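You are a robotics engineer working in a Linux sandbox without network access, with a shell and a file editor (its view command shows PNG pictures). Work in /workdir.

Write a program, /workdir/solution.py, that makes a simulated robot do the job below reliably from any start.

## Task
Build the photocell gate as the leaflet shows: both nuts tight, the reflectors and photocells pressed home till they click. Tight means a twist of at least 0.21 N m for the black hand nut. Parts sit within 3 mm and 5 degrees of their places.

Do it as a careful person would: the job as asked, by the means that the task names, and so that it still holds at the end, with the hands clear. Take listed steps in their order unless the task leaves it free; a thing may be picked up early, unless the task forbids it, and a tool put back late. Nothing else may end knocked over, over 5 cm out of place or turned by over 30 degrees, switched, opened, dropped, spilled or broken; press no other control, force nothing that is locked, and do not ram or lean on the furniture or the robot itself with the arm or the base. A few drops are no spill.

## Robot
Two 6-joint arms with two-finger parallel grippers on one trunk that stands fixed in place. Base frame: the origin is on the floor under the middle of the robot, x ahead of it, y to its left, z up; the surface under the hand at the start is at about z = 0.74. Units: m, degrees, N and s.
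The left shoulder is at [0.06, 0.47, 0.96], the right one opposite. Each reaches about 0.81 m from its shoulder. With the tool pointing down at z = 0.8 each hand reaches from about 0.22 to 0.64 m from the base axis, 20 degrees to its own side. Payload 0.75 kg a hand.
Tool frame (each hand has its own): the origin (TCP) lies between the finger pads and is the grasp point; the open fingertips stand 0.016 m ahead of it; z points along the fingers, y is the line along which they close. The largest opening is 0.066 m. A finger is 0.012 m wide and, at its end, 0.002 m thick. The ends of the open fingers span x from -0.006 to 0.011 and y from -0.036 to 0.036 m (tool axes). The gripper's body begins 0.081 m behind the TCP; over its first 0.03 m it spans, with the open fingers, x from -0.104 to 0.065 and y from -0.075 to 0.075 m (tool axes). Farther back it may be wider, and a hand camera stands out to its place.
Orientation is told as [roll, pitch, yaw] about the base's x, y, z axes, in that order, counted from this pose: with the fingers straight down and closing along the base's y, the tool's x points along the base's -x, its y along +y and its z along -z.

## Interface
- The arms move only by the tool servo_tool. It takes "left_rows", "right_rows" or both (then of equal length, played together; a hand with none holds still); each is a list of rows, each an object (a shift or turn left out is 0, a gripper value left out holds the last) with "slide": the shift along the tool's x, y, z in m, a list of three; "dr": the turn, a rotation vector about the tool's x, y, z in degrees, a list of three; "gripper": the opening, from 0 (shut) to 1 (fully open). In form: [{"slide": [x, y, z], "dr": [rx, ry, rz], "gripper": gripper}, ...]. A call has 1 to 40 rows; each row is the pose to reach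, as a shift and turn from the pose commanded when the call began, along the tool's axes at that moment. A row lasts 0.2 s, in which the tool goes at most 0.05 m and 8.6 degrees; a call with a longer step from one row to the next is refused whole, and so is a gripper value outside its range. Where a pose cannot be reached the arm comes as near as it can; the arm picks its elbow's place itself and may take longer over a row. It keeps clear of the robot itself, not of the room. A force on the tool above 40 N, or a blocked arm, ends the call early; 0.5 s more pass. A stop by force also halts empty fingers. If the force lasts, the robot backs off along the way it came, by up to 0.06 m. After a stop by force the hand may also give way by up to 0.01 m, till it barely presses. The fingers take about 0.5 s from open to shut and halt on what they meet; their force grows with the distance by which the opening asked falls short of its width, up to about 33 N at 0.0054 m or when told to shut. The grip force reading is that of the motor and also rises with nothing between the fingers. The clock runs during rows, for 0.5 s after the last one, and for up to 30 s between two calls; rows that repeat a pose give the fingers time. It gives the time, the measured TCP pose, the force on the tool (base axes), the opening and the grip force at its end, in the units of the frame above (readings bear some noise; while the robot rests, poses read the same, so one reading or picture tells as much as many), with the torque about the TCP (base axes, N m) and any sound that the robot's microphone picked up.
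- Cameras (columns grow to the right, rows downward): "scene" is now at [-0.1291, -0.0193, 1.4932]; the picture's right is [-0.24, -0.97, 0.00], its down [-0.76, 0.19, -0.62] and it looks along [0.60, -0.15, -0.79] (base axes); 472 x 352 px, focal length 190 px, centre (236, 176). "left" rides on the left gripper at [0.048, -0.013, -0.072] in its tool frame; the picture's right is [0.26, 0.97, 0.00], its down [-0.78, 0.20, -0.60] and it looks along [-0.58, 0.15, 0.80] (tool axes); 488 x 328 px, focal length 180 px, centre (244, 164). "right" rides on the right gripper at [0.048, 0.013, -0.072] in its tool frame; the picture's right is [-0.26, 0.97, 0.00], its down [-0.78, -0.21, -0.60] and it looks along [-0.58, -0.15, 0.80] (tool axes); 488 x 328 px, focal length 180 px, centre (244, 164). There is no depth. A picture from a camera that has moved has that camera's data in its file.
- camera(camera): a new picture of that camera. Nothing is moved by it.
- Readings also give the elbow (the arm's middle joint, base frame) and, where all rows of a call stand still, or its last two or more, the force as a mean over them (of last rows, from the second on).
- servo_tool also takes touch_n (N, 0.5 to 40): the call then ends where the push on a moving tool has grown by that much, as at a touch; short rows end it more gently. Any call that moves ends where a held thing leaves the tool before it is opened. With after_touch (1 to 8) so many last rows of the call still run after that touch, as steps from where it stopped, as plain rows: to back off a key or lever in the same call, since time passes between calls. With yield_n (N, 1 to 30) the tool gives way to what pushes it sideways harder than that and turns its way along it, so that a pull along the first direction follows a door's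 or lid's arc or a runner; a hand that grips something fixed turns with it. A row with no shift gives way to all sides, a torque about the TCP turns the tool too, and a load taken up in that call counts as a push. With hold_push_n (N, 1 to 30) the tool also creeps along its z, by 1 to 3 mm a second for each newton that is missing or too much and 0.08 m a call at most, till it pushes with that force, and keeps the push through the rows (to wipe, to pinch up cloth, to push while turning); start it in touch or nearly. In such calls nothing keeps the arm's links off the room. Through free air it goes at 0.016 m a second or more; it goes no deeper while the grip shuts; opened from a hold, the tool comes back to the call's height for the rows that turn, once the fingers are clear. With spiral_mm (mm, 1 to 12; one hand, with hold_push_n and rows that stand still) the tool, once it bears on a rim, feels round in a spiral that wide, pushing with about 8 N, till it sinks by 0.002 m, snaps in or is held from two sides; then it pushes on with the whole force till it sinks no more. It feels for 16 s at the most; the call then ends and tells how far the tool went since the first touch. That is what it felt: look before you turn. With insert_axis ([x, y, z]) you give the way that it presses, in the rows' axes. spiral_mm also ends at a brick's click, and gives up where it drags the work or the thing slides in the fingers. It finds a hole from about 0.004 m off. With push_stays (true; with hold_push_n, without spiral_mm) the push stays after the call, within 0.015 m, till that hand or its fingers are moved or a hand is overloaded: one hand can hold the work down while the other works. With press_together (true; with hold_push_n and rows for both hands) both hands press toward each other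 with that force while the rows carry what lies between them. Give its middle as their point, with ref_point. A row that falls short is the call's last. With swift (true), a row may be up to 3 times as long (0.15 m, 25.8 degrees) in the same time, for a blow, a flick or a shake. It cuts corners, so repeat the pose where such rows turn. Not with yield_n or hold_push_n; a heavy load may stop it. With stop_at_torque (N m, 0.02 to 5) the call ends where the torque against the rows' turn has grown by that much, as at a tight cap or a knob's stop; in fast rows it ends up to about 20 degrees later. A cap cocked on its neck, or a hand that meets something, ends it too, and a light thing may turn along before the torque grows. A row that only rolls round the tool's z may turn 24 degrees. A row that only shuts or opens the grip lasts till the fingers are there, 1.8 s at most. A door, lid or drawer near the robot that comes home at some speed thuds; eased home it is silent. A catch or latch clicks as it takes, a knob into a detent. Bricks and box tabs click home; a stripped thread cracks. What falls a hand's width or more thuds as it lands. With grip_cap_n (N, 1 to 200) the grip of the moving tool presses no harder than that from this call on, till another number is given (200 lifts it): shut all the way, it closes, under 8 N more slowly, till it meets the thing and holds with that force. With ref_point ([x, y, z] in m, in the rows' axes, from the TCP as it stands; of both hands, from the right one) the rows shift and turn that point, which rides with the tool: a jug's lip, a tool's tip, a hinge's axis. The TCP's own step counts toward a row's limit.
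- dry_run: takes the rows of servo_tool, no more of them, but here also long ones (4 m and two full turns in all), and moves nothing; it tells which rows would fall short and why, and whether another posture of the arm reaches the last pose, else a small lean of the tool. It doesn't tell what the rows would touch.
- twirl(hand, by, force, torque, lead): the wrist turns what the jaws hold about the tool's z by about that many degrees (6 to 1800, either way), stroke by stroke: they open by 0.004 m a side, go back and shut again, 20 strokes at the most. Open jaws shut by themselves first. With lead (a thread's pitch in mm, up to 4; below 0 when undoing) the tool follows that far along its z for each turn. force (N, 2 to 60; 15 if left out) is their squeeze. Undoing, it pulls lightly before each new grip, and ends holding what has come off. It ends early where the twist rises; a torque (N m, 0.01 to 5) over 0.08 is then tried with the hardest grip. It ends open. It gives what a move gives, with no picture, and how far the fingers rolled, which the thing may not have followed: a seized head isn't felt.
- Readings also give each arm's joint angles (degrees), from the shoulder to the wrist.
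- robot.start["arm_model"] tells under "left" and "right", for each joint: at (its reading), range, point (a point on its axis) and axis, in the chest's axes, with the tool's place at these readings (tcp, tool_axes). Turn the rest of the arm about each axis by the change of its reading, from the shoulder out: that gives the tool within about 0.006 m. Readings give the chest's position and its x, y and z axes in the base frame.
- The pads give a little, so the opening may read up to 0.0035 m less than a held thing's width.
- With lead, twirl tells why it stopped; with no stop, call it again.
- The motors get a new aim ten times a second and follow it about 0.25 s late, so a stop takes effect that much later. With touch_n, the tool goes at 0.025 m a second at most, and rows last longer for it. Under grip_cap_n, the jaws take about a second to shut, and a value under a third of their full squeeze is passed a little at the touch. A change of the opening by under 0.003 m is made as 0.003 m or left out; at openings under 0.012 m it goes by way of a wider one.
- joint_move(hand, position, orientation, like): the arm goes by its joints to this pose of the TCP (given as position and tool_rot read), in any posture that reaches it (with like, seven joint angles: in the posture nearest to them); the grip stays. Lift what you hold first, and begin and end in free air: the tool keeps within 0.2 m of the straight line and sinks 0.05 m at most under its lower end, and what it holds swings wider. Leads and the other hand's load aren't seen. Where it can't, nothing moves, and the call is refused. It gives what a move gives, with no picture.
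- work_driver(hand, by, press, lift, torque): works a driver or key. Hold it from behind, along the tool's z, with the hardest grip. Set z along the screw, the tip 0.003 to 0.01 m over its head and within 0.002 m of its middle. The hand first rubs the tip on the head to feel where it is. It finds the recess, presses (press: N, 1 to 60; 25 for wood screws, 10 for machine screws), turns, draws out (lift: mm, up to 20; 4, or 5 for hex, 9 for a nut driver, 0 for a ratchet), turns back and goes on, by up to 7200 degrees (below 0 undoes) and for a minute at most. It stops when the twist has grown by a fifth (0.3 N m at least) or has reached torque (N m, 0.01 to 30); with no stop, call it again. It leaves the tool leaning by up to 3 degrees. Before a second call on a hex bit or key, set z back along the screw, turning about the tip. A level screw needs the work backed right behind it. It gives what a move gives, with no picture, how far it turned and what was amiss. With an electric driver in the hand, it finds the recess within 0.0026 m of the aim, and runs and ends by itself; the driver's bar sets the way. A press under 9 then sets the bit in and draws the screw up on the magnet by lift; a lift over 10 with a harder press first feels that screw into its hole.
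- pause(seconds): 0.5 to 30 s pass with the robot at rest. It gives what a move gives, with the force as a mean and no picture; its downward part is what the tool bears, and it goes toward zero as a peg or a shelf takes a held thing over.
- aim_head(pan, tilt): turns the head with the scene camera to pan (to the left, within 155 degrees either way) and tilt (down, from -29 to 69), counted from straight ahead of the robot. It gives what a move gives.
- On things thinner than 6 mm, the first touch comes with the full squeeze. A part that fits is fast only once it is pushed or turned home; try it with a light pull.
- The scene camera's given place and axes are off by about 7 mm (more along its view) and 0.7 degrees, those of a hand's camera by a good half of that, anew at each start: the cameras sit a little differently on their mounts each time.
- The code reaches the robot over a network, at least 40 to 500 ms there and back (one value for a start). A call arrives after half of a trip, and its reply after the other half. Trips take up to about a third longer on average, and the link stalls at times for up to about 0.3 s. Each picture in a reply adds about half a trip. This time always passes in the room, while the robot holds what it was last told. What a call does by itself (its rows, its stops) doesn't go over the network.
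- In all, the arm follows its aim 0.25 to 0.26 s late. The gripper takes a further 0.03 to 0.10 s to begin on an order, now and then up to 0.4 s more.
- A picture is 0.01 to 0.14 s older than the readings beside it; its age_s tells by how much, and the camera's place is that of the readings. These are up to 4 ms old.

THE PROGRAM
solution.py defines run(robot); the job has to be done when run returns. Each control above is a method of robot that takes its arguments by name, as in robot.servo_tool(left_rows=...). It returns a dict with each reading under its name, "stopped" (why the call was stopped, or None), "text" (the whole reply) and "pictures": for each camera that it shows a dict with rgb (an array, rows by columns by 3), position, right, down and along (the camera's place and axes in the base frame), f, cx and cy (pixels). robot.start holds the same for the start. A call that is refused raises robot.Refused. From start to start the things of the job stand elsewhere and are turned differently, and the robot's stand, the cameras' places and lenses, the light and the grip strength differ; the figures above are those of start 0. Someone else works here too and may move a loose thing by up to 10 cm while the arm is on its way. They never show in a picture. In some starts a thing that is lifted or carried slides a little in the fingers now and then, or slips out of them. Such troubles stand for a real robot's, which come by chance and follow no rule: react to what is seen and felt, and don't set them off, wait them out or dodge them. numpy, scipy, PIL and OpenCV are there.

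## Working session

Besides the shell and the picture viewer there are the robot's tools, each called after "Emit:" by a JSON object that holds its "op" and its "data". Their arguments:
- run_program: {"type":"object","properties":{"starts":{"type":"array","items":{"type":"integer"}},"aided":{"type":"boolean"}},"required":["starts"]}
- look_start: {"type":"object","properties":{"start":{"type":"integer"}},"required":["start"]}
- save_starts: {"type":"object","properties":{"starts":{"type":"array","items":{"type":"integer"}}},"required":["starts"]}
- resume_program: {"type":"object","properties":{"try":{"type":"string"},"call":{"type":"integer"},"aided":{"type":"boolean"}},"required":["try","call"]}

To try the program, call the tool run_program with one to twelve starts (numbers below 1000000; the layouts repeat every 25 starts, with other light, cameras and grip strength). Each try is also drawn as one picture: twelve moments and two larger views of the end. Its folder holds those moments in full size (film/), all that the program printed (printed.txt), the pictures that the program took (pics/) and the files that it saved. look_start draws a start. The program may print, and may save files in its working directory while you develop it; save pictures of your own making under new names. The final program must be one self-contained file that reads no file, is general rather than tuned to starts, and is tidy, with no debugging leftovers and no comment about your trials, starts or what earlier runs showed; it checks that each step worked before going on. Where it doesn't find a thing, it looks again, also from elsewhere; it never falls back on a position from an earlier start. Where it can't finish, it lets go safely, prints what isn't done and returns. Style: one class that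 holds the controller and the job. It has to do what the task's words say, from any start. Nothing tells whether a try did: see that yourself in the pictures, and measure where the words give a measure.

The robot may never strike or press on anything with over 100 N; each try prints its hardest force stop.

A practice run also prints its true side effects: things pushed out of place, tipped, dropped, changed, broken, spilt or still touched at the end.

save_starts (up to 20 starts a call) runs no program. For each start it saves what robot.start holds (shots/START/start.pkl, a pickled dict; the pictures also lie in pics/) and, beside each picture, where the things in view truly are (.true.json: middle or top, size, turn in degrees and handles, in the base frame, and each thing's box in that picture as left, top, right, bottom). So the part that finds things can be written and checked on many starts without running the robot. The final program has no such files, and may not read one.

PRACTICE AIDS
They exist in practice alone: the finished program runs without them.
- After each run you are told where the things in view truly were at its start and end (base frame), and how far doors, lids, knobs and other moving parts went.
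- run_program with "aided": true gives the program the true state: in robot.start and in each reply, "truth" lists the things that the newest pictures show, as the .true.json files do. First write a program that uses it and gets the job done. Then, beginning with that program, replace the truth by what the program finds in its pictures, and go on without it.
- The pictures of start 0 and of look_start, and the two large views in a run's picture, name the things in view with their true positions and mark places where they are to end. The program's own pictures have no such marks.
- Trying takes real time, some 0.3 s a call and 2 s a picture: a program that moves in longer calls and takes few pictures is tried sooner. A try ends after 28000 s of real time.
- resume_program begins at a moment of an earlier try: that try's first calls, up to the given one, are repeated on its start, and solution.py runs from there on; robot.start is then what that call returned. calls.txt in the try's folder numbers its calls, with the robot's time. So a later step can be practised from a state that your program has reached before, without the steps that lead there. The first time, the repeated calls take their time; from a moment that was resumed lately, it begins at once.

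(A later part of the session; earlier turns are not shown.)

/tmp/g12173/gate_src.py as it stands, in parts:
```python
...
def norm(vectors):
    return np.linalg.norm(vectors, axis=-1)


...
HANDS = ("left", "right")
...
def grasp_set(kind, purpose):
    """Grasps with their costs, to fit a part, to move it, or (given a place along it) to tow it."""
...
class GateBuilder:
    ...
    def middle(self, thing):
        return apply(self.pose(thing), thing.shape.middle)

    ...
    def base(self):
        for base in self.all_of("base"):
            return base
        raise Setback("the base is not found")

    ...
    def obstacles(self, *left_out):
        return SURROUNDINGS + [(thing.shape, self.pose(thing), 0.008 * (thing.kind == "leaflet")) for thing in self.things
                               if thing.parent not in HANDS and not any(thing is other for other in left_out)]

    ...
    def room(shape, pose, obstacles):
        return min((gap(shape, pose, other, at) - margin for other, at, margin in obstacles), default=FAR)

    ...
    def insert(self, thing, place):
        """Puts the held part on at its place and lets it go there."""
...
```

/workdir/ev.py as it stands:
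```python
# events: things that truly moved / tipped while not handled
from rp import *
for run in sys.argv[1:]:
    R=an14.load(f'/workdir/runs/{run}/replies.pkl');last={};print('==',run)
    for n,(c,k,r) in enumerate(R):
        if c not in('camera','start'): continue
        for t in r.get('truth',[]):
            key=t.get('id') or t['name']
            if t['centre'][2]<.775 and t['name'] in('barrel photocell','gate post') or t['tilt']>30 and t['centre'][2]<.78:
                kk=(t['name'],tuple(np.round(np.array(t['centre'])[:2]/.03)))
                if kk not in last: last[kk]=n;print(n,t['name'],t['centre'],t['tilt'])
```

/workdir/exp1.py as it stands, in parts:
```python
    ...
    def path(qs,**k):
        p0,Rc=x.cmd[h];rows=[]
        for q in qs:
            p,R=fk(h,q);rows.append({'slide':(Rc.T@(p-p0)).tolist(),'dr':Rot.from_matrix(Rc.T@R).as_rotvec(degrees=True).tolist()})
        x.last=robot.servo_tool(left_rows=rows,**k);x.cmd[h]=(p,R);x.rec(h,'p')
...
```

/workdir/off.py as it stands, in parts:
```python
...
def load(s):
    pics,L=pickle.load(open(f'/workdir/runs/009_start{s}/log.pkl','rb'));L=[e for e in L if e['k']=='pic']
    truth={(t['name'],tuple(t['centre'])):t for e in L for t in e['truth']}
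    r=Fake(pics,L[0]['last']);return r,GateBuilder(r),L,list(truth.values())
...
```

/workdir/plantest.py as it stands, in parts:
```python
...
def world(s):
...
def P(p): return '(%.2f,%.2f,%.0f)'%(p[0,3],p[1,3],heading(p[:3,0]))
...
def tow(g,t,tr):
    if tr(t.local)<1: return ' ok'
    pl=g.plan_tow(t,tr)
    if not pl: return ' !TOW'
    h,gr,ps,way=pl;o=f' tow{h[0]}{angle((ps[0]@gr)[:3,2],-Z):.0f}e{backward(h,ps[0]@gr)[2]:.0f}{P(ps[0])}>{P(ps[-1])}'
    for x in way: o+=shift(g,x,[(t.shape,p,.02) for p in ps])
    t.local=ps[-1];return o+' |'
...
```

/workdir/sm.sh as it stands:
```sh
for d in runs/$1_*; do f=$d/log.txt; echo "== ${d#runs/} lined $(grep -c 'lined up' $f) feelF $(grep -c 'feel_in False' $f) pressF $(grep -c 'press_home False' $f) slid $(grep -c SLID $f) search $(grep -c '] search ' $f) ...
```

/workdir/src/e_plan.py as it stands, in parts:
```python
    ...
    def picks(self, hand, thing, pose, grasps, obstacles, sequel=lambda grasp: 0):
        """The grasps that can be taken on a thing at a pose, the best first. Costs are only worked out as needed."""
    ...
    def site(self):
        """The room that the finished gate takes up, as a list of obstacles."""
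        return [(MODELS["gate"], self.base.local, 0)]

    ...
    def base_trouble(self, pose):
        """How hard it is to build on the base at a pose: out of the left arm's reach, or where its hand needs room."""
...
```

Emit:
{"op": "run_program", "data": {"starts": [144,145,146,147,148,149,150,151,152,153,154,156], "aided": true}}

```text
start 144: the program ran to its end; ended at 1608 s after 754 calls; force stops 0; side effects: none; picture: runs/034_start144/film.png
truly, at the start (base frame, m): gate base middle [0.391, 0.102, 0.759], turned 178.0 degrees; gate post middle [0.56, 0.296, 0.816], turned -90.0 degrees; guide block middle [0.399, 0.217, 0.755], turned 73.0 degrees; gate post middle [0.56, 0.244, 0.816], turned -90.0 degrees; guide block middle [0.432, 0.307, 0.755], turned -43.0 degrees; cross bar middle [0.6, 0.053, 0.747], turned -106.0 degrees; black hand nut middle [0.419, -0.327, 0.748], turned -72.0 degrees; black hand nut middle [0.475, -0.231, 0.748], turned -34.0 degrees; barrel photocell middle [0.412, -0.017, 0.783], turned -102.0 degrees; reflector middle [0.5, -0.015, 0.747], turned 134.0 degrees; barrel photocell middle [0.441, -0.1, 0.783], turned 14.0 degrees; reflector middle [0.354, 0.013, 0.747], turned -106.0 degrees; barrel photocell middle [0.628, -0.172, 0.783], turned 170.0 degrees; reflector middle [0.499, -0.343, 0.747], turned 4.0 degrees
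truly, at the end (base frame, m): gate base middle [0.362, 0.253, 0.759], turned -125.0 degrees; gate post middle [0.3, 0.165, 0.825], turned -128.0 degrees; guide block middle [0.3, 0.165, 0.793], turned 53.0 degrees; gate post middle [0.423, 0.342, 0.825], turned -37.0 degrees; guide block middle [0.424, 0.342, 0.793], turned -127.0 degrees; cross bar middle [0.362, 0.254, 0.875], turned 55.0 degrees; black hand nut middle [0.3, 0.165, 0.891], turned -55.0 degrees; black hand nut middle [0.423, 0.342, 0.891], turned 99.0 degrees; barrel photocell middle [0.391, 0.297, 0.885], turned -61.0 degrees; reflector middle [0.362, 0.253, 0.761], turned 174.0 degrees; barrel photocell middle [0.362, 0.254, 0.885], turned 36.0 degrees; reflector middle [0.392, 0.296, 0.761], turned -81.0 degrees; barrel photocell middle [0.332, 0.211, 0.885], turned -152.0 degrees; reflector middle [0.332, 0.211, 0.761], turned 77.0 degrees
Setback: the reflector is not where it was
The gate is built.
LEFT [] 754 calls cpu 84

start 145: the program ran to its end; ended at 1577 s after 731 calls; force stops 0; side effects: none; picture: runs/034_start145/film.png
truly, at the start (base frame, m): gate base middle [0.357, 0.027, 0.759], turned 82.0 degrees; gate post middle [0.56, 0.296, 0.816], turned -90.0 degrees; guide block middle [0.404, 0.247, 0.755], turned 106.0 degrees; gate post middle [0.56, 0.244, 0.816], turned -90.0 degrees; guide block middle [0.384, 0.343, 0.755], turned -90.0 degrees; cross bar middle [0.493, 0.091, 0.747], turned 86.0 degrees; black hand nut middle [0.526, -0.1, 0.748], turned 166.0 degrees; black hand nut middle [0.546, -0.223, 0.748], turned -50.0 degrees; barrel photocell middle [0.372, -0.199, 0.783], turned 0.0 degrees; reflector middle [0.617, -0.393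, 0.747], turned -116.0 degrees; barrel photocell middle [0.653, -0.23, 0.783], turned 142.0 degrees; reflector middle [0.482, -0.311, 0.747], turned -50.0 degrees; barrel photocell middle [0.611, -0.032, 0.783], turned 150.0 degrees; reflector middle [0.546, -0.396, 0.747], turned -114.0 degrees
truly, at the end (base frame, m): gate base middle [0.367, 0.251, 0.759], turned 84.0 degrees; gate post middle [0.378, 0.358, 0.826], turned -99.0 degrees; guide block middle [0.355, 0.144, 0.793], turned 82.0 degrees; gate post middle [0.354, 0.144, 0.825], turned -8.0 degrees; guide block middle [0.378, 0.358, 0.793], turned -99.0 degrees; cross bar middle [0.365, 0.252, 0.875], turned 84.0 degrees; black hand nut middle [0.353, 0.144, 0.891], turned 179.0 degrees; black hand nut middle [0.377, 0.358, 0.891], turned -41.0 degrees; barrel photocell middle [0.36, 0.2, 0.886], turned 38.0 degrees; reflector middle [0.372, 0.303, 0.761], turned -47.0 degrees; barrel photocell middle [0.37, 0.303, 0.886], turned -135.0 degrees; reflector middle [0.361, 0.199, 0.761], turned 24.0 degrees; barrel photocell middle [0.365, 0.252, 0.886], turned 158.0 degrees; reflector middle [0.367, 0.251, 0.761], turned -46.0 degrees
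The gate is built.
LEFT [] 731 calls cpu 67

start 146: the program ran to its end; ended at 1686 s after 756 calls; force stops 0; side effects: none; picture: runs/034_start146/film.png
truly, at the start (base frame, m): gate base middle [0.424, 0.091, 0.759], turned -10.0 degrees; gate post middle [0.56, 0.296, 0.816], turned -90.0 degrees; guide block middle [0.402, 0.278, 0.755], turned 100.0 degrees; gate post middle [0.56, 0.244, 0.816], turned -90.0 degrees; guide block middle [0.393, 0.374, 0.755], turned 32.0 degrees; cross bar middle [0.344, -0.241, 0.747], turned 80.0 degrees; black hand nut middle [0.639, -0.273, 0.748], turned 170.0 degrees; black hand nut middle [0.507, -0.134, 0.748], turned -119.0 degrees; barrel photocell middle [0.624, -0.026, 0.783], turned 118.0 degrees; reflector middle [0.458, -0.032, 0.747], turned 139.0 degrees; barrel photocell middle [0.415, -0.296, 0.783], turned -154.0 degrees; reflector middle [0.443, -0.366, 0.747], turned 86.0 degrees; barrel photocell middle [0.485, -0.191, 0.783], turned -13.0 degrees; reflector middle [0.428, -0.171, 0.747], turned 92.0 degrees
truly, at the end (base frame, m): gate base middle [0.361, 0.237, 0.759], turned -52.0 degrees; gate post middle [0.295, 0.322, 0.825], turned -145.0 degrees; guide block middle [0.295, 0.322, 0.793], turned 126.0 degrees; guide block middle [0.427, 0.151, 0.793], turned 126.0 degrees; cross bar middle [0.361, 0.236, 0.875], turned 128.0 degrees; black hand nut middle [0.295, 0.322, 0.891], turned -145.0 degrees; black hand nut middle [0.427, 0.151, 0.891], turned -98.0 degrees; barrel photocell middle [0.329, 0.277, 0.885], turned 170.0 degrees; reflector middle [0.393, 0.196, 0.761], turned 177.0 degrees; barrel photocell middle [0.361, 0.236, 0.885], turned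 -101.0 degrees; reflector middle [0.329, 0.278, 0.761], turned 152.0 degrees; barrel photocell middle [0.393, 0.195, 0.885], turned 36.0 degrees; reflector middle [0.361, 0.237, 0.761], turned 160.0 degrees
The gate is built.
LEFT [] 756 calls cpu 68

start 147: the program ran to its end; ended at 1701 s after 763 calls; force stops 0; side effects: none; picture: runs/034_start147/film.png
truly, at the start (base frame, m): gate base middle [0.484, 0.057, 0.759], turned -100.0 degrees; gate post middle [0.56, 0.296, 0.816], turned -90.0 degrees; guide block middle [0.634, 0.096, 0.755], turned -13.0 degrees; gate post middle [0.56, 0.244, 0.816], turned -90.0 degrees; guide block middle [0.403, 0.337, 0.755], turned -10.0 degrees; cross bar middle [0.58, 0.035, 0.747], turned -90.0 degrees; black hand nut middle [0.251, -0.162, 0.748], turned -176.0 degrees; black hand nut middle [0.67, -0.314, 0.748], turned -81.0 degrees; barrel photocell middle [0.324, -0.059, 0.783], turned 154.0 degrees; reflector middle [0.595, -0.381, 0.747], turned -55.0 degrees; barrel photocell middle [0.46, -0.2, 0.783], turned 139.0 degrees; reflector middle [0.25, -0.012, 0.747], turned -150.0 degrees; barrel photocell middle [0.53, -0.258, 0.783], turned 68.0 degrees; reflector middle [0.395, -0.358, 0.747], turned -137.0 degrees
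truly, at the end (base frame, m): gate base middle [0.354, 0.319, 0.759], turned -67.0 degrees; gate post middle [0.311, 0.419, 0.825], turned -70.0 degrees; guide block middle [0.312, 0.419, 0.793], turned 111.0 degrees; gate post middle [0.396, 0.219, 0.825], turned -69.0 degrees; guide block middle [0.396, 0.22, 0.793], turned 111.0 degrees; cross bar middle [0.353, 0.318, 0.875], turned -67.0 degrees; black hand nut middle [0.395, 0.219, 0.891], turned -83.0 degrees; black hand nut middle [0.311, 0.418, 0.891], turned -52.0 degrees; barrel photocell middle [0.373, 0.27, 0.885], turned 178.0 degrees; reflector middle [0.334, 0.367, 0.761], turned 29.0 degrees; barrel photocell middle [0.353, 0.318, 0.885], turned -154.0 degrees; reflector middle [0.374, 0.271, 0.761], turned 142.0 degrees; barrel photocell middle [0.332, 0.366, 0.885], turned 136.0 degrees; reflector middle [0.354, 0.319, 0.761], turned -51.0 degrees
The gate is built.
LEFT [] 763 calls cpu 73

start 148: the program ran to its end; ended at 1667 s after 712 calls; force stops 3, the hardest at 40 N; side effects: none; picture: runs/034_start148/film.png
truly, at the start (base frame, m): gate base middle [0.383, 0.113, 0.759], turned 9.0 degrees; gate post middle [0.56, 0.296, 0.816], turned -90.0 degrees; guide block middle [0.591, 0.411, 0.755], turned -19.0 degrees; gate post middle [0.56, 0.244, 0.816], turned -90.0 degrees; guide block middle [0.266, 0.309, 0.755], turned -75.0 degrees; cross bar middle [0.576, 0.082, 0.747], turned -90.0 degrees; black hand nut middle [0.371, -0.094, 0.748], turned 167.0 degrees; black hand nut middle [0.667, -0.164, 0.748], turned -163.0 degrees; barrel photocell middle [0.631, 0.112, 0.783], turned -129.0 degrees; reflector middle [0.433, -0.352, 0.747],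 turned -37.0 degrees; barrel photocell middle [0.459, -0.262, 0.783], turned -110.0 degrees; reflector middle [0.476, -0.068, 0.747], turned 120.0 degrees; barrel photocell middle [0.527, -0.22, 0.783], turned -105.0 degrees; reflector middle [0.528, -0.158, 0.747], turned -48.0 degrees
truly, at the end (base frame, m): gate base middle [0.369, 0.267, 0.759], turned 60.0 degrees; gate post middle [0.316, 0.174, 0.825], turned -122.0 degrees; guide block middle [0.316, 0.173, 0.793], turned -122.0 degrees; gate post middle [0.422, 0.361, 0.825], turned -31.0 degrees; guide block middle [0.422, 0.361, 0.793], turned 59.0 degrees; cross bar middle [0.369, 0.267, 0.875], turned -120.0 degrees; black hand nut middle [0.422, 0.361, 0.891], turned -167.0 degrees; black hand nut middle [0.316, 0.173, 0.891], turned 159.0 degrees; barrel photocell middle [0.343, 0.221, 0.885], turned -144.0 degrees; reflector middle [0.343, 0.222, 0.761], turned 24.0 degrees; barrel photocell middle [0.395, 0.312, 0.885], turned -48.0 degrees; reflector middle [0.395, 0.313, 0.761], turned 166.0 degrees; barrel photocell middle [0.369, 0.267, 0.885], turned -45.0 degrees; reflector middle [0.369, 0.267, 0.761], turned 73.0 degrees
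Setback: the fingers did not close well on the bar
The gate is built.
LEFT [] 712 calls cpu 73

start 149: the program ran to its end; ended at 1587 s after 737 calls; force stops 0; side effects: none; picture: runs/034_start149/film.png
truly, at the start (base frame, m): gate base middle [0.374, 0.275, 0.759], turned 177.0 degrees; gate post middle [0.56, 0.296, 0.816], turned -90.0 degrees; guide block middle [0.4, 0.398, 0.755], turned -28.0 degrees; gate post middle [0.56, 0.244, 0.816], turned -90.0 degrees; guide block middle [0.63, 0.307, 0.755], turned -166.0 degrees; cross bar middle [0.485, 0.106, 0.747], turned -168.0 degrees; black hand nut middle [0.459, -0.03, 0.748], turned 163.0 degrees; black hand nut middle [0.352, -0.206, 0.748], turned -140.0 degrees; barrel photocell middle [0.296, -0.206, 0.783], turned 179.0 degrees; reflector middle [0.49, -0.084, 0.747], turned 162.0 degrees; barrel photocell middle [0.535, -0.403, 0.783], turned 18.0 degrees; reflector middle [0.644, -0.262, 0.747], turned -104.0 degrees; barrel photocell middle [0.405, -0.094, 0.783], turned 18.0 degrees; reflector middle [0.354, -0.064, 0.747], turned -87.0 degrees
truly, at the end (base frame, m): gate base middle [0.387, 0.371, 0.759], turned -147.0 degrees; gate post middle [0.296, 0.313, 0.825], turned -150.0 degrees; guide block middle [0.478, 0.43, 0.793], turned -149.0 degrees; guide block middle [0.296, 0.313, 0.793], turned -149.0 degrees; cross bar middle [0.387, 0.372, 0.875], turned -147.0 degrees; black hand nut middle [0.478, 0.43, 0.891], turned -91.0 degrees; black hand nut middle [0.296, 0.313, 0.891], turned 15.0 degrees; barrel photocell middle [0.387, 0.372, 0.885], turned -118.0 degrees; reflector middle [0.387, 0.371, 0.761], turned -136.0 degrees; barrel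 photocell middle [0.344, 0.343, 0.885], turned 110.0 degrees; reflector middle [0.343, 0.343, 0.761], turned 4.0 degrees; barrel photocell middle [0.431, 0.4, 0.885], turned 81.0 degrees; reflector middle [0.431, 0.4, 0.761], turned 20.0 degrees
The gate is built.
LEFT [] 737 calls cpu 79

start 150: the program ran to its end; ended at 1647 s after 724 calls; force stops 0; side effects: none; picture: runs/034_start150/film.png
truly, at the start (base frame, m): gate base middle [0.47, 0.025, 0.759], turned -90.0 degrees; gate post middle [0.56, 0.296, 0.816], turned -90.0 degrees; guide block middle [0.344, 0.085, 0.755], turned 110.0 degrees; gate post middle [0.56, 0.244, 0.816], turned -90.0 degrees; guide block middle [0.338, 0.197, 0.755], turned 171.0 degrees; cross bar middle [0.61, 0.054, 0.747], turned 77.0 degrees; black hand nut middle [0.634, -0.267, 0.748], turned -156.0 degrees; black hand nut middle [0.455, -0.165, 0.748], turned -64.0 degrees; barrel photocell middle [0.253, -0.245, 0.783], turned 68.0 degrees; reflector middle [0.305, -0.222, 0.747], turned -148.0 degrees; barrel photocell middle [0.509, -0.33, 0.783], turned 133.0 degrees; reflector middle [0.312, -0.319, 0.747], turned -96.0 degrees; barrel photocell middle [0.562, -0.318, 0.783], turned -153.0 degrees; reflector middle [0.341, -0.006, 0.747], turned -111.0 degrees
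truly, at the end (base frame, m): gate base middle [0.389, 0.358, 0.759], turned -79.0 degrees; gate post middle [0.369, 0.464, 0.825], turned -82.0 degrees; guide block middle [0.409, 0.252, 0.793], turned 99.0 degrees; gate post middle [0.409, 0.252, 0.825], turned 9.0 degrees; guide block middle [0.369, 0.464, 0.793], turned -81.0 degrees; cross bar middle [0.389, 0.358, 0.875], turned -80.0 degrees; black hand nut middle [0.369, 0.464, 0.891], turned -54.0 degrees; black hand nut middle [0.409, 0.252, 0.891], turned -95.0 degrees; barrel photocell middle [0.398, 0.307, 0.885], turned 84.0 degrees; reflector middle [0.389, 0.358, 0.761], turned -50.0 degrees; barrel photocell middle [0.389, 0.358, 0.885], turned -141.0 degrees; reflector middle [0.379, 0.409, 0.761], turned -25.0 degrees; barrel photocell middle [0.38, 0.409, 0.885], turned -99.0 degrees; reflector middle [0.398, 0.307, 0.761], turned -71.0 degrees
The gate is built.
LEFT [] 724 calls cpu 66

start 151: the program ran to its end; ended at 1718 s after 825 calls; force stops 0; side effects: none; picture: runs/034_start151/film.png
truly, at the start (base frame, m): gate base middle [0.422, 0.052, 0.759], turned 20.0 degrees; gate post middle [0.56, 0.296, 0.816], turned -90.0 degrees; guide block middle [0.349, 0.241, 0.755], turned 87.0 degrees; gate post middle [0.56, 0.244, 0.816], turned -90.0 degrees; guide block middle [0.637, 0.348, 0.755], turned -159.0 degrees; cross bar middle [0.621, 0.037, 0.747], turned -82.0 degrees; black hand nut middle [0.417, -0.077, 0.748], turned 77.0 degrees; black hand nut middle [0.632, -0.378, 0.748], turned -100.0 degrees; barrel photocell middle [0.279, -0.337, 0.783], turned -83.0 degrees; reflector middle [0.712, -0.31, 0.747], turned 20.0 degrees; barrel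 photocell middle [0.374, -0.136, 0.783], turned 121.0 degrees; reflector middle [0.256, -0.17, 0.747], turned 51.0 degrees; barrel photocell middle [0.661, -0.349, 0.753], turned 92.0 degrees; reflector middle [0.473, -0.307, 0.747], turned 8.0 degrees
truly, at the end (base frame, m): gate base middle [0.338, 0.279, 0.759], turned 90.0 degrees; gate post middle [0.337, 0.171, 0.825], turned 177.0 degrees; guide block middle [0.337, 0.171, 0.793], turned 87.0 degrees; gate post middle [0.339, 0.387, 0.825], turned -3.0 degrees; guide block middle [0.339, 0.387, 0.793], turned -93.0 degrees; cross bar middle [0.338, 0.279, 0.875], turned -90.0 degrees; black hand nut middle [0.339, 0.387, 0.891], turned 49.0 degrees; black hand nut middle [0.337, 0.171, 0.891], turned -61.0 degrees; barrel photocell middle [0.338, 0.279, 0.885], turned -23.0 degrees; reflector middle [0.338, 0.227, 0.761], turned 63.0 degrees; barrel photocell middle [0.339, 0.331, 0.885], turned 165.0 degrees; reflector middle [0.338, 0.331, 0.761], turned 123.0 degrees; barrel photocell middle [0.338, 0.227, 0.885], turned -168.0 degrees; reflector middle [0.338, 0.279, 0.761], turned 83.0 degrees
Setback: the photocell does not lie as it seemed to
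The gate is built.
LEFT [] 825 calls cpu 84

start 152: the program ran to its end; ended at 1574 s after 726 calls; force stops 0; side effects: none; picture: runs/034_start152/film.png
truly, at the start (base frame, m): gate base middle [0.47, 0.024, 0.759], turned -90.0 degrees; gate post middle [0.56, 0.296, 0.816], turned -90.0 degrees; guide block middle [0.338, 0.329, 0.755], turned 141.0 degrees; gate post middle [0.56, 0.244, 0.816], turned -90.0 degrees; guide block middle [0.514, 0.445, 0.755], turned 93.0 degrees; cross bar middle [0.598, 0.033, 0.747], turned 104.0 degrees; black hand nut middle [0.343, -0.049, 0.748], turned 156.0 degrees; black hand nut middle [0.681, -0.196, 0.748], turned 90.0 degrees; barrel photocell middle [0.377, 0.011, 0.783], turned -43.0 degrees; reflector middle [0.338, 0.101, 0.747], turned 18.0 degrees; barrel photocell middle [0.482, -0.27, 0.783], turned -94.0 degrees; reflector middle [0.511, -0.142, 0.747], turned -179.0 degrees; barrel photocell middle [0.365, -0.238, 0.783], turned 84.0 degrees; reflector middle [0.547, -0.212, 0.747], turned 118.0 degrees
truly, at the end (base frame, m): gate base middle [0.326, 0.362, 0.759], turned -70.0 degrees; gate post middle [0.288, 0.464, 0.825], turned -73.0 degrees; guide block middle [0.288, 0.464, 0.793], turned -72.0 degrees; gate post middle [0.363, 0.261, 0.825], turned -163.0 degrees; guide block middle [0.362, 0.261, 0.793], turned 108.0 degrees; cross bar middle [0.325, 0.362, 0.875], turned 110.0 degrees; black hand nut middle [0.363, 0.261, 0.891], turned 121.0 degrees; black hand nut middle [0.288, 0.464, 0.891], turned -168.0 degrees; barrel photocell middle [0.343, 0.313, 0.885], turned -10.0 degrees; reflector middle [0.343, 0.314, 0.761], turned 52.0 degrees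; barrel photocell middle [0.307, 0.411, 0.885], turned -15.0 degrees; reflector middle [0.326, 0.362, 0.761], turned 170.0 degrees; barrel photocell middle [0.325, 0.362, 0.885], turned 142.0 degrees; reflector middle [0.308, 0.411, 0.761], turned -106.0 degrees
Setback: the block slipped out of the fingers
Setback: the base does not lie as it seemed to
Setback: the nut is not where it was
The gate is built.
LEFT [] 726 calls cpu 89

start 153: the program ran to its end; ended at 1847 s after 755 calls; force stops 0; side effects: none; picture: runs/034_start153/film.png
truly, at the start (base frame, m): gate base middle [0.41, 0.052, 0.759], turned -3.0 degrees; gate post middle [0.56, 0.296, 0.816], turned -90.0 degrees; guide block middle [0.262, 0.256, 0.755], turned -24.0 degrees; gate post middle [0.56, 0.244, 0.816], turned -90.0 degrees; guide block middle [0.485, 0.165, 0.755], turned -11.0 degrees; cross bar middle [0.61, 0.059, 0.747], turned -81.0 degrees; black hand nut middle [0.529, -0.119, 0.748], turned 174.0 degrees; black hand nut middle [0.703, -0.182, 0.748], turned 120.0 degrees; barrel photocell middle [0.387, -0.216, 0.783], turned -116.0 degrees; reflector middle [0.445, -0.137, 0.747], turned 144.0 degrees; barrel photocell middle [0.538, -0.043, 0.783], turned -89.0 degrees; reflector middle [0.367, -0.281, 0.747], turned 156.0 degrees; barrel photocell middle [0.527, -0.251, 0.783], turned -87.0 degrees; reflector middle [0.53, -0.301, 0.747], turned -128.0 degrees
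truly, at the end (base frame, m): gate base middle [0.372, 0.249, 0.759], turned 67.0 degrees; gate post middle [0.33, 0.15, 0.825], turned -26.0 degrees; guide block middle [0.415, 0.348, 0.793], turned 65.0 degrees; gate post middle [0.415, 0.349, 0.825], turned 155.0 degrees; guide block middle [0.33, 0.15, 0.793], turned 64.0 degrees; cross bar middle [0.372, 0.249, 0.875], turned 67.0 degrees; black hand nut middle [0.415, 0.349, 0.891], turned 113.0 degrees; black hand nut middle [0.33, 0.15, 0.891], turned -24.0 degrees; barrel photocell middle [0.393, 0.297, 0.885], turned -66.0 degrees; reflector middle [0.393, 0.297, 0.761], turned -163.0 degrees; barrel photocell middle [0.372, 0.249, 0.885], turned -22.0 degrees; reflector middle [0.372, 0.249, 0.761], turned -137.0 degrees; barrel photocell middle [0.352, 0.201, 0.885], turned -26.0 degrees; reflector middle [0.352, 0.201, 0.761], turned -89.0 degrees
The gate is built.
LEFT [] 755 calls cpu 101

start 154: the program ran to its end; ended at 1732 s after 739 calls; force stops 0; side effects: none; picture: runs/034_start154/film.png
truly, at the start (base frame, m): gate base middle [0.37, 0.144, 0.759], turned 23.0 degrees; gate post middle [0.56, 0.296, 0.816], turned -90.0 degrees; guide block middle [0.4, 0.343, 0.755], turned 163.0 degrees; gate post middle [0.56, 0.244, 0.816], turned -90.0 degrees; guide block middle [0.652, 0.34, 0.755], turned -174.0 degrees; cross bar middle [0.597, 0.062, 0.747], turned 74.0 degrees; black hand nut middle [0.507, -0.3, 0.748], turned -89.0 degrees; black hand nut middle [0.399, -0.054, 0.748], turned 138.0 degrees; barrel photocell middle [0.643, -0.338, 0.783], turned 94.0 degrees; reflector middle [0.519, -0.359, 0.747], turned -162.0 degrees; barrel photocell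 middle [0.431, -0.232, 0.783], turned 164.0 degrees; reflector middle [0.488, -0.11, 0.747], turned -139.0 degrees; barrel photocell middle [0.506, -0.054, 0.783], turned 93.0 degrees; reflector middle [0.461, -0.179, 0.747], turned -76.0 degrees
truly, at the end (base frame, m): gate base middle [0.373, 0.27, 0.759], turned 59.0 degrees; gate post middle [0.317, 0.177, 0.825], turned -124.0 degrees; guide block middle [0.317, 0.178, 0.793], turned -124.0 degrees; gate post middle [0.429, 0.363, 0.825], turned -33.0 degrees; guide block middle [0.428, 0.363, 0.793], turned -123.0 degrees; cross bar middle [0.373, 0.27, 0.875], turned -121.0 degrees; black hand nut middle [0.317, 0.177, 0.891], turned -106.0 degrees; black hand nut middle [0.429, 0.363, 0.891], turned -180.0 degrees; barrel photocell middle [0.346, 0.225, 0.885], turned 150.0 degrees; reflector middle [0.346, 0.226, 0.761], turned -89.0 degrees; barrel photocell middle [0.373, 0.27, 0.885], turned -139.0 degrees; reflector middle [0.4, 0.315, 0.761], turned -95.0 degrees; barrel photocell middle [0.399, 0.314, 0.885], turned 107.0 degrees; reflector middle [0.373, 0.27, 0.761], turned -18.0 degrees
The gate is built.
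LEFT [] 739 calls cpu 71

start 156: the program ran to its end; ended at 1546 s after 709 calls; force stops 0; side effects: none; picture: runs/034_start156/film.png
truly, at the start (base frame, m): gate base middle [0.361, 0.054, 0.759], turned 110.0 degrees; gate post middle [0.56, 0.296, 0.816], turned -90.0 degrees; guide block middle [0.453, 0.293, 0.755], turned -152.0 degrees; gate post middle [0.56, 0.244, 0.816], turned -90.0 degrees; guide block middle [0.506, 0.152, 0.755], turned 107.0 degrees; cross bar middle [0.636, 0.03, 0.747], turned -92.0 degrees; black hand nut middle [0.48, -0.238, 0.748], turned -80.0 degrees; black hand nut middle [0.51, -0.06, 0.748], turned -141.0 degrees; barrel photocell middle [0.66, -0.344, 0.783], turned -30.0 degrees; reflector middle [0.717, -0.302, 0.747], turned -51.0 degrees; barrel photocell middle [0.511, -0.122, 0.783], turned -97.0 degrees; reflector middle [0.536, 0.078, 0.747], turned 114.0 degrees; barrel photocell middle [0.49, -0.366, 0.783], turned -66.0 degrees; reflector middle [0.413, -0.279, 0.747], turned -24.0 degrees
truly, at the end (base frame, m): gate base middle [0.338, 0.258, 0.759], turned 98.0 degrees; gate post middle [0.324, 0.365, 0.825], turned -85.0 degrees; guide block middle [0.324, 0.365, 0.793], turned -84.0 degrees; gate post middle [0.352, 0.151, 0.825], turned -84.0 degrees; guide block middle [0.352, 0.151, 0.793], turned 96.0 degrees; cross bar middle [0.338, 0.259, 0.875], turned -83.0 degrees; black hand nut middle [0.324, 0.365, 0.891], turned -91.0 degrees; black hand nut middle [0.352, 0.151, 0.891], turned 128.0 degrees; barrel photocell middle [0.331, 0.31, 0.885], turned 36.0 degrees; reflector middle [0.331, 0.31, 0.761], turned 20.0 degrees; barrel photocell middle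 [0.344, 0.207, 0.885], turned -49.0 degrees; reflector middle [0.345, 0.207, 0.761], turned 146.0 degrees; barrel photocell middle [0.338, 0.259, 0.885], turned 2.0 degrees; reflector middle [0.338, 0.258, 0.761], turned 28.0 degrees
Setback: the reflector is not where it was
Setback: the reflector is not where it was
The gate is built.
LEFT [] 709 calls cpu 70
```

```bash
cd /workdir && bash sm.sh 034 2>&1 | cut -c1-220 | head -60; grep -n "passed its limit" -B14 -A6 runs/034_start148/log.txt | cut -c1-260 | head -90
```

```text
== 034_start144 lined 13 feelF 0 pressF 0 slid 4 search 0 tight 0.38 0.45  rounds 16
== 034_start145 lined 13 feelF 0 pressF 0 slid 1 search 1 tight 0.38 0.35  rounds 16
== 034_start146 lined 15 feelF 2 pressF 0 slid 7 search 0 tight 0.35 0.36  rounds 16
== 034_start147 lined 17 feelF 4 pressF 0 slid 14 search 0 tight 0.36 0.36  rounds 16
== 034_start148 lined 13 feelF 0 pressF 0 slid 1 search 0 tight 0.40 0.40  rounds 16
== 034_start149 lined 13 feelF 0 pressF 0 slid 6 search 1 tight 0.44 0.38  rounds 16
== 034_start150 lined 14 feelF 1 pressF 0 slid 5 search 0 tight 0.39 0.40  rounds 16
== 034_start151 lined 19 feelF 6 pressF 0 slid 8 search 0 tight 0.34 0.40  rounds 16
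== 034_start152 lined 13 feelF 0 pressF 0 slid 15 search 1 tight 0.36 0.36  rounds 16
== 034_start153 lined 14 feelF 1 pressF 0 slid 7 search 0 tight 0.39 0.37  rounds 16
== 034_start154 lined 14 feelF 1 pressF 0 slid 14 search 0 tight 0.35 0.39  rounds 16
== 034_start156 lined 13 feelF 0 pressF 0 slid 1 search 0 tight 0.34 0.38  rounds 16
0 barrel photocell [0.661, -0.349, 0.753] 90
570 barrel photocell [0.669, -0.325, 0.753] 84
772 barrel photocell [0.336, 0.025, 0.766] 91
41 guide block [0.379, 0.402, 0.754] 90
1-[27 64s] survey [] bas(370,116,741 y-171 t0)t3 pos(547,248,745 y91 t0)t3 pos(547,300,745 y90 t0)t3 bar(564,86,740 y90 t0)t3 blo(252,312,740 y15 t0)t2 blo(577,416,740 y71 t0)t3 ref(423,-350,740 y-0 t0)t2 ref(465,-65,740 y-0 t0)t3 ref(518,-155,740 y-0 t0)t3 nu
2-[27 64s] tow base (370,116,741 y-171 t0) 17.5 ('left', '(352,263,741 y-117 t0)', [])
3-[52 102s] pick left bar (562,87,740 y91 t0) lean 20
4:  [55] servo_tool: stops so far: 1, the hardest at 40 N | stopped in row 7 (left hand): the force on the tool passed its limit at 40 N (the readings are from after the stop); the commanded pose is now the measured one
5:  [57] servo_tool: stops so far: 2, the hardest at 40 N | stopped in row 6 (left hand): the force on the tool passed its limit at 40 N (the readings are from after the stop); the commanded pose is now the measured one
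6:  [58] servo_tool: stops so far: 3, the hardest at 40 N | stopped in row 4 (left hand): the force on the tool passed its limit at 40 N (the readings are from after the stop); the commanded pose is now the measured one
7-SETBACK the fingers did not close well on the bar
8-[63 128s] checkpoint reflector-52_63
9-[63 128s] pick right reflector (464,-64,740 y-0 t0) lean 0
10-[72 153s]     settle 5 [ 4.3 -2.1  0.7] -> [2.4 1.5 5.5]
11-[79 163s]   holds 28.4 in hand off [-0.3 -0.1 -2.8 -0.7 -0.3  0.1] 0.97 0.99
12-[86 175s]   put at (320,20,740 y17 t0) now (317,21,740 y18 t0) 0.90 0.99
```

```bash
cd /workdir && sed -n 50,66p runs/034_start148/calls.txt | cut -c1-250; python3 - <<'E'
import pickle,numpy as np
np.set_printoptions(linewidth=220,suppress=True,precision=1)
M={}
with open('runs/034_start148/moves.pkl','rb') as f:
    while True:
        try: m=pickle.load(f);M[m[0]]=m
        except EOFError: break
for k in range(52,64):
    if k in M: print([np.round(x,3) if isinstance(x,np.ndarray) else x for x in M[k]])
E
grep -n "moves.pkl" -B12 -A3 src/z_dev.py | cut -c1-240; ls runs/034_start148/seen | head -40
```

```text
50 100.9 s servo_tool
51 102.5 s servo_tool
52 102.8 s camera
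53 111.5 s servo_tool
54 111.8 s camera
55 114.3 s servo_tool
56 114.6 s camera
57 117.5 s servo_tool
58 119.2 s servo_tool
59 120.8 s servo_tool
60 122.4 s servo_tool
61 125.2 s servo_tool
62 125.5 s camera
63 127.6 s pause
64 130.0 s joint_move
65 137.8 s servo_tool
66 143.9 s servo_tool
[53, 'left', array([ 14.9,  16.8, 116.1,   4.4,  43.8, -17.2]), array([ 14.7,  15.3, 115.4,   4.3,  43.5, -17.2]), array([[ 14.6,  13.5, 114.5,   4.2,  46. , -16.9],
       [ 14.6,  11.9, 113.8,   4.2,  48.2, -16.8],
       [ 14.6,  10.5, 113.1,   4.1,  50.4, -16.7],
       [ 14.5,   9.1, 112.2,   4.1,  52.7, -16.7],
       [ 14.5,   9.1, 112.2,   4.1,  52.7, -16.7],
       [ 15.8,  12.7, 108.2,   5.1,  53.9, -10. ],
       [ 16.6,  15.1, 104.2,   5.9,  55.1,  -3.3],
       [ 17.4,  17.4, 100.2,   6.7,  56.3,   3.4],
       [ 18.2,  19.8,  96.1,   7.5,  57.5,  10.1],
       [ 19. ,  22.1,  92.1,   8.4,  58.7,  16.8],
       [ 19.8,  24.5,  88.1,   9.2,  59.9,  23.5],
       [ 20.5,  26.8,  84.1,  10. ,  61.1,  30.1],
       [ 21.3,  29.2,  80.1,  10.8,  62.3,  36.8],
       [ 22.1,  31.5,  76.1,  11.6,  63.5,  43.5],
       [ 22.9,  33.9,  72. ,  12.4,  64.7,  50.2],
       [ 23.7,  36.2,  68. ,  13.2,  65.9,  56.9],
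       [ 24.5,  38.6,  64. ,  14. ,  67.1,  63.6],
       [ 25.2,  40.9,  60. ,  14.8,  68.2,  70.3],
       [ 26. ,  43.3,  56. ,  15.6,  69.4,  77. ],
       [ 26.8,  45.6,  52. ,  16.4,  70.6,  83.7],
       [ 27.6,  48. ,  47.9,  17.2,  71.8,  90.4],
       [ 28.4,  50.3,  43.9,  18. ,  73. ,  97. ],
       [ 29.2,  52.7,  39.9,  18.8,  74.2, 103.7],
       [ 29.9,  55. ,  35.9,  19.7,  75.4, 110.4],
       [ 30.7,  57.4,  31.9,  20.5,  76.6, 117.1],
       [ 30.7,  57.4,  31.9,  20.5,  76.6, 117.1],
       [ 30.7,  58.4,  32.9,  20.5,  75.4, 116.3],
       [ 30.8,  59.5,  32.8,  20.6,  74.4, 115.9],
       [ 30.8,  60.7,  31.8,  20.7,  73.4, 115.6],
       [ 30.8,  62. ,  31.4,  20.7,  72.6, 115.4],
       [ 30.8,  63.4,  30.7,  20.8,  71.9, 115.2],
       [ 30.8,  65. ,  29.7,  20.9,  71.4, 115. ]]), array([ 30.6,  65.6,  30.6,  20.6,  71.5, 115.4]), [-17.1, 11.6, 1.8], [-0.03, 0.14, 0.07], True, None]
[55, 'left', array([ 30.6,  65.6,  30.6,  20.6,  71.5, 115.4]), array([ 30.8,  65. ,  29.7,  20.9,  71.4, 115. ]), array([[ 30.8,  66. ,  29. ,  20.8,  71.4, 115. ],
       [ 30.8,  66.8,  28.3,  20.9,  71.4, 114.9],
       [ 30.8,  67.6,  27.5,  21. ,  71.4, 114.8],
       [ 30.8,  68.5,  26.7,  21.1,  71.5, 114.7],
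       [ 30.8,  68.8,  26.3,  21.2,  71.5, 114.7],
       [ 30.8,  69.2,  26. ,  21.2,  71.5, 114.7],
       [ 30.8,  69.5,  25.7,  21.2,  71.6, 114.6]]), array([ 30.6,  67.6,  28. ,  20.9,  71.1, 115.1]), [0.2, -0.4, 0.0], [-0.03, -0.03, 0.0], False, None]
[57, 'left', array([ 30.6,  67.6,  28. ,  20.9,  71.1, 115.1]), array([ 30.6,  67.2,  27.9,  20.9,  71.1, 115.1]), array([[ 30.6,  67.8,  28. ,  21.1,  70.7, 114.6],
       [ 30.6,  68.3,  27.8,  21.2,  70.4, 114.5],
       [ 30.6,  68.9,  27.2,  21.2,  70.1, 114.3],
       [ 30.7,  69.6,  26.7,  21.3,  69.9, 114.2],
       [ 30.7,  70. ,  26.4,  21.3,  69.7, 114.1],
       [ 30.7,  70. ,  26.3,  21.4,  69.6, 114.1],
       [ 30.7,  70. ,  26.2,  21.4,  69.6, 114. ],
       [ 30.7,  70. ,  26.1,  21.4,  69.5, 114. ]]), array([ 30.6,  67.5,  27.2,  21.1,  70.5, 114.7]), [1.7, -0.2, 1.6], [0.06, 0.06, -0.06], False, None]
[58, 'left', array([ 30.6,  67.5,  27.2,  21.1,  70.5, 114.7]), array([ 30.6,  67.1,  27.1,  21.1,  70.5, 114.7]), array([[ 30.6,  68.4,  26.8,  21.2,  70.2, 114.5],
       [ 30.6,  69.7,  26.4,  21.3,  69.8, 114.2],
       [ 30.6,  71. ,  26.1,  21.4,  69.5, 114. ],
       [ 30.6,  71. ,  26.1,  21.4,  69.5, 114. ]]), array([ 30.6,  68.1,  29.7,  21.6,  67.8, 113.3]), [13.9, -9.7, -1.0], [0.1, 0.08, 0.07], False, None]
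[59, 'left', array([ 30.6,  68.1,  29.7,  21.6,  67.8, 113.3]), array([ 30.6,  67.7,  29.6,  21.6,  67.8, 113.3]), array([[ 30.6,  67.7,  29.6,  21.6,  67.8, 113.3],
       [ 30.6,  67.7,  29.6,  21.6,  67.8, 113.3],
       [ 30.6,  67.7,  29.6,  21.6,  67.8, 113.3]]), array([ 30.6,  67.8,  30.7,  21.8,  67.3, 113.2]), [14.0, -8.1, -1.8], [0.07, 0.06, 0.04], False, None]
[60, 'left', array([ 30.6,  67.8,  30.7,  21.8,  67.3, 113.2]), array([ 30.6,  67.7,  29.6,  21.6,  67.8, 113.3]), array([[ 30.6,  67.7,  29.6,  21.6,  67.8, 113.3],
       [ 30.6,  67.7,  29.6,  21.6,  67.8, 113.3],
       [ 30.6,  67.7,  29.6,  21.6,  67.8, 113.3]]), array([ 30.6,  67.9,  30.5,  21.7,  67.7, 113.2]), [-0.7, -0.7, -1.3], [0.01, -0.03, 0.05], False, None]
[61, 'left', array([ 30.6,  67.9,  30.5,  21.7,  67.7, 113.2]), array([ 30.6,  67.7,  29.6,  21.6,  67.8, 113.3]), array([[ 30.6,  65.7,  29.3,  21.5,  68.3, 113.7],
       [ 30.6,  65.3,  29.1,  21.4,  68.9, 113.9],
       [ 30.5,  64.9,  28.8,  21.4,  69.6, 114.1],
       [ 30.5,  64.5,  28.5,  21.3,  70.2, 114.3],
       [ 30.5,  64.2,  28.1,  21.2,  70.9, 114.6],
       [ 30.5,  63.9,  27.6,  21.1,  71.7, 114.8],
       [ 30.4,  63.6,  27. ,  21.1,  72.5, 115.1],
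       [ 30.4,  63.6,  26.7,  21. ,  72.8, 115.2],
       [ 30.4,  63.5,  26.5,  21. ,  73. , 115.3],
       [ 30.4,  63.4,  26.3,  21. ,  73.3, 115.4]]), array([ 30.5,  64.1,  27.7,  21.3,  73. , 114.8]), [-1.6, 1.1, -3.7], [-0.09, -0.12, -0.06], False, None]
58-        s.say('pick',hand,thing.kind,P(s.pose(thing)),'lean %.0f'%angle((s.pose(thing)@grasp)[:3,2],-Z));super().pick(hand,thing,grasp)
59-        s.say('  holds %.1f'%(s.opening(hand)*1e3),'in hand off',untwist(frame(-PAD)@thing.local@grasp@frame(PAD))/np.repeat([MM,DEG],3),thing.fit and '%.2f %.2f'%(thing.fit.match,thing.fit.fill))
60-    def put_down(s,hand,pose):
61-        t=s.held(hand);super().put_down(hand,pose);s.say('  put at',P(pose),'now',P(s.pose(t)),t.fit and '%.2f %.2f'%(t.fit.match,t.fit.fill))
62-    def plan_tow(s,thing,trouble):
63-        p=super().plan_tow(thing,trouble);s.say('tow',thing.kind,P(thing.local),'%.1f'%trouble(thing.local),p and (p[0],P(p[2][-1]),[t.kind for t in p[3]]));return p
64-    def settle(s,hand,goal,point,tol):
65-        n=s.robot.n;m0=apply(goal,point)-apply(s.tool(hand),point);r=super().settle(hand,goal,point,tol)
66-        if tol<1e-3 or s.robot.n-n>3: s.say('    settle',s.robot.n-n,m0*1e3,'->',(apply(goal,point)-apply(s.tool(hand),point))*1e3)
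67-        return r
68-    def command(s,hand,steps,opening=None,**o):
69-        q0=s.joints(hand);a0=s.aim[hand];r=super().command(hand,steps,opening,**o)
70:        with open('moves.pkl','ab') as f: pickle.dump((s.robot.n,hand,q0,a0,np.array(steps),s.joints(hand),s.reading[hand+'_ft_force'],s.reading[hand+'_torque'],s.aim_known[hand],getattr(s.held(hand),'kind',None)),f)
71-        return r
72-    def bear(s,hand,point,forces,shifts=((0,0),)):
73-        p0=apply(s.tool(hand),point);r=super().bear(hand,point,forces,shifts);t=s.held(hand)
0006.jpg
0008.jpg
0010.jpg
0012.jpg
0014.jpg
0016.jpg
0019.jpg
0021.jpg
0023.jpg
0025.jpg
0027.jpg
0029.jpg
0031.jpg
0052.jpg
0054.jpg
0056.jpg
0062.jpg
0067.jpg
0074.jpg
0079.jpg
0081.jpg
0086.jpg
0089.jpg
0091.jpg
0097.jpg
0099.jpg
0101.jpg
0113.jpg
0117.jpg
0119.jpg
0124.jpg
0126.jpg
0131.jpg
0134.jpg
0136.jpg
0140.jpg
0142.jpg
0144.jpg
0158.jpg
0162.jpg
```

```bash
cd /workdir && python3 - <<'E'
import cv2,numpy as np
ims=[cv2.imread(f'runs/034_start148/seen/{k:04d}.jpg') for k in (52,54,56,62)]
ims=[cv2.resize(i,(732,492)) for i in ims]
cv2.imwrite('/tmp/v148.png',np.vstack([np.hstack(ims[:2]),np.hstack(ims[2:])]))
E
```

```text
(no output)
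```

View /tmp/v148.png

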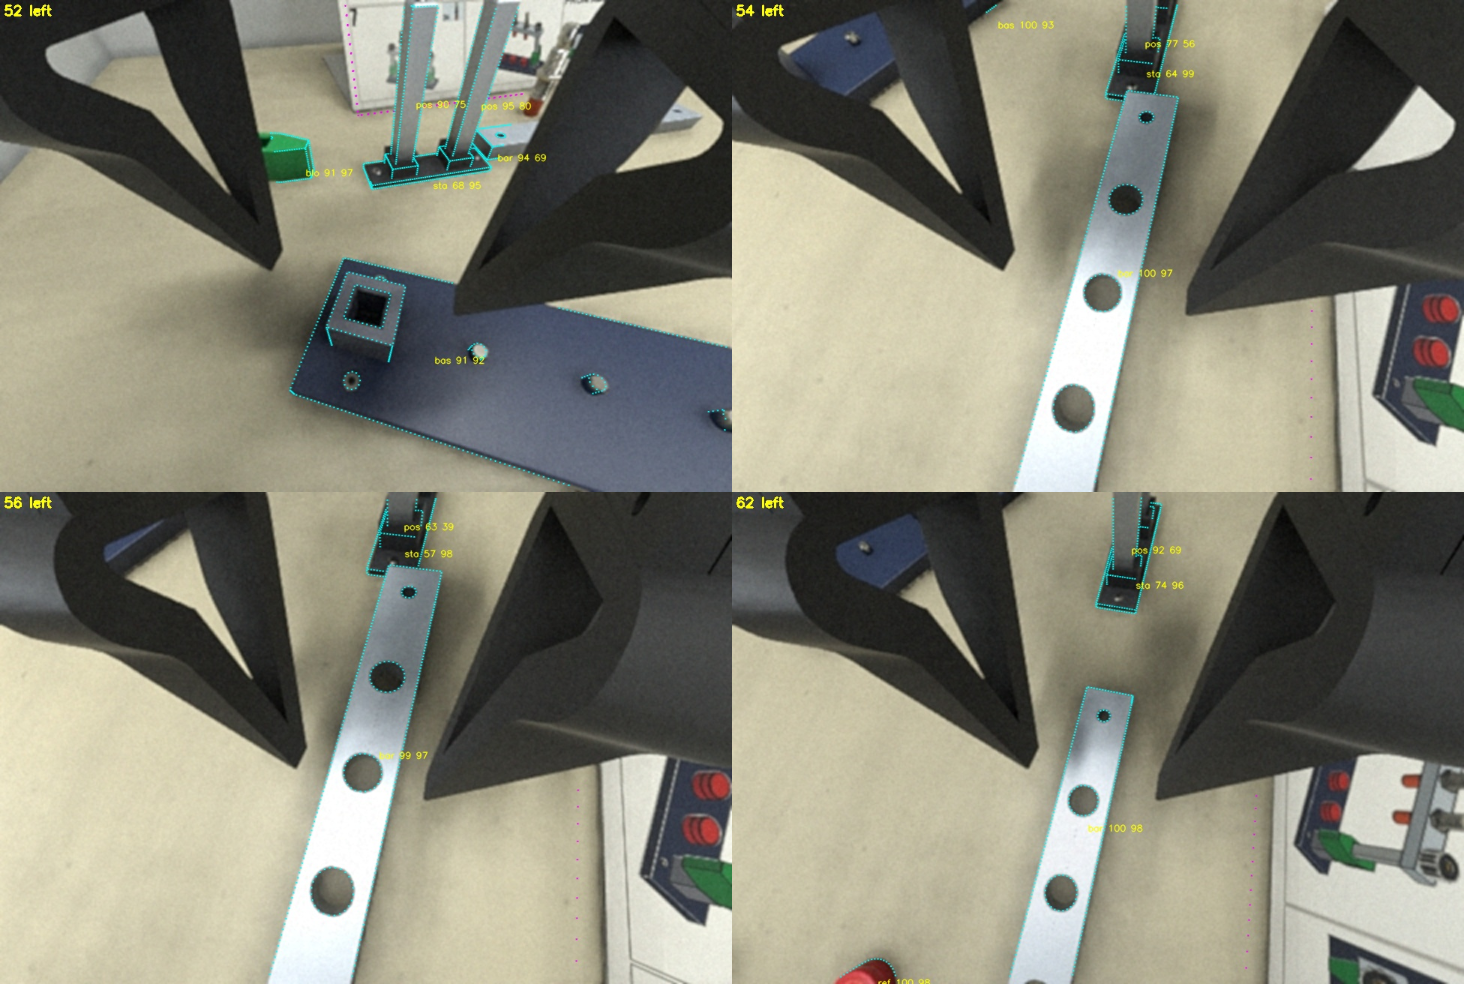

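```bash
cd /workdir && export OMP_NUM_THREADS=1 OPENBLAS_NUM_THREADS=1 && cat > /tmp/cs.py <<'E'
import sys;sys.path.insert(0,'/workdir')
from plantest import *
def ease(g,t,obs): return min((c for h in HANDS for c,_ in islice(g.picks(h,t,t.local,grasp_set(t.kind,'move'),obs),1)),default=np.inf)
for s in map(int,sys.argv[1:]):
    g=world(s);o=tow(g,g.base,g.base_trouble)
    if g.base_trouble(g.base.local)>2: tow(g,g.base,g.base_trouble)
    out=[]
    for t in filter(g.is_loose,g.things):
        if norm(g.middle(t)-g.middle(g.base))<.3 and t.kind!='reflector':
            d=g.room(t.shape,t.local,g.site());a=ease(g,t,g.obstacles(t));b=ease(g,t,g.obstacles(t)+g.site())
            if d<.012 or b>3: out.append(f'{t.kind}{P(t.local)} d{d*1e3:.0f} free {a:.1f} site {b:.1f}')
    print(s,'; '.join(out),flush=True)
E
(python3 /tmp/cs.py 0 1 2 3 4 5 6 7 8 9 10 11 12 > /tmp/c1.txt 2>&1 & python3 /tmp/cs.py 13 14 15 16 17 18 19 20 21 22 23 24 > /tmp/c2.txt 2>&1; wait); cat /tmp/c1.txt /tmp/c2.txt; for d in runs/03[234]_*; do awk -v d=$d '/checkpoint reflector|pick . *(left|right) reflector/{if(seen)exit} /tow base/{last=NR} /pick (left|right) (bar|block|nut|photocell)/{print d, $0} /pick (left|right) reflector/{exit}' $d/log.txt; done | cut -c1-120 | grep -v block
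```

```text
0 
1 
2 
3 block(0.26,0.26,66) d40 free 3.1 site 3.1
4 block(0.65,0.34,-84) d40 free 3.3 site 3.3
5 
6 
7 
8 
9 
10 
11 
12 block(0.63,0.25,-160) d40 free 4.8 site 4.8
13 
14 
15 block(0.42,0.23,-111) d35 free 0.7 site 3.1; block(0.48,0.27,-87) d40 free 5.7 site 5.7
16 
17 
18 
19 
20 
21 
22 
23 bar(0.58,0.08,-90) d40 free inf site inf
24 block(0.63,0.31,-76) d40 free 4.7 site 4.7
runs/032_start1005 [27 60s] pick left bar (370,266,740 y154 t0) lean 0
runs/032_start113 [27 64s] pick left photocell (401,61,740 y0 t0) lean 0
runs/033_start123 [52 107s] pick left bar (567,88,740 y90 t0) lean 20
runs/033_start130 [27 61s] pick left bar (372,269,740 y153 t0) lean 0
runs/034_start148 [52 102s] pick left bar (562,87,740 y91 t0) lean 20
```

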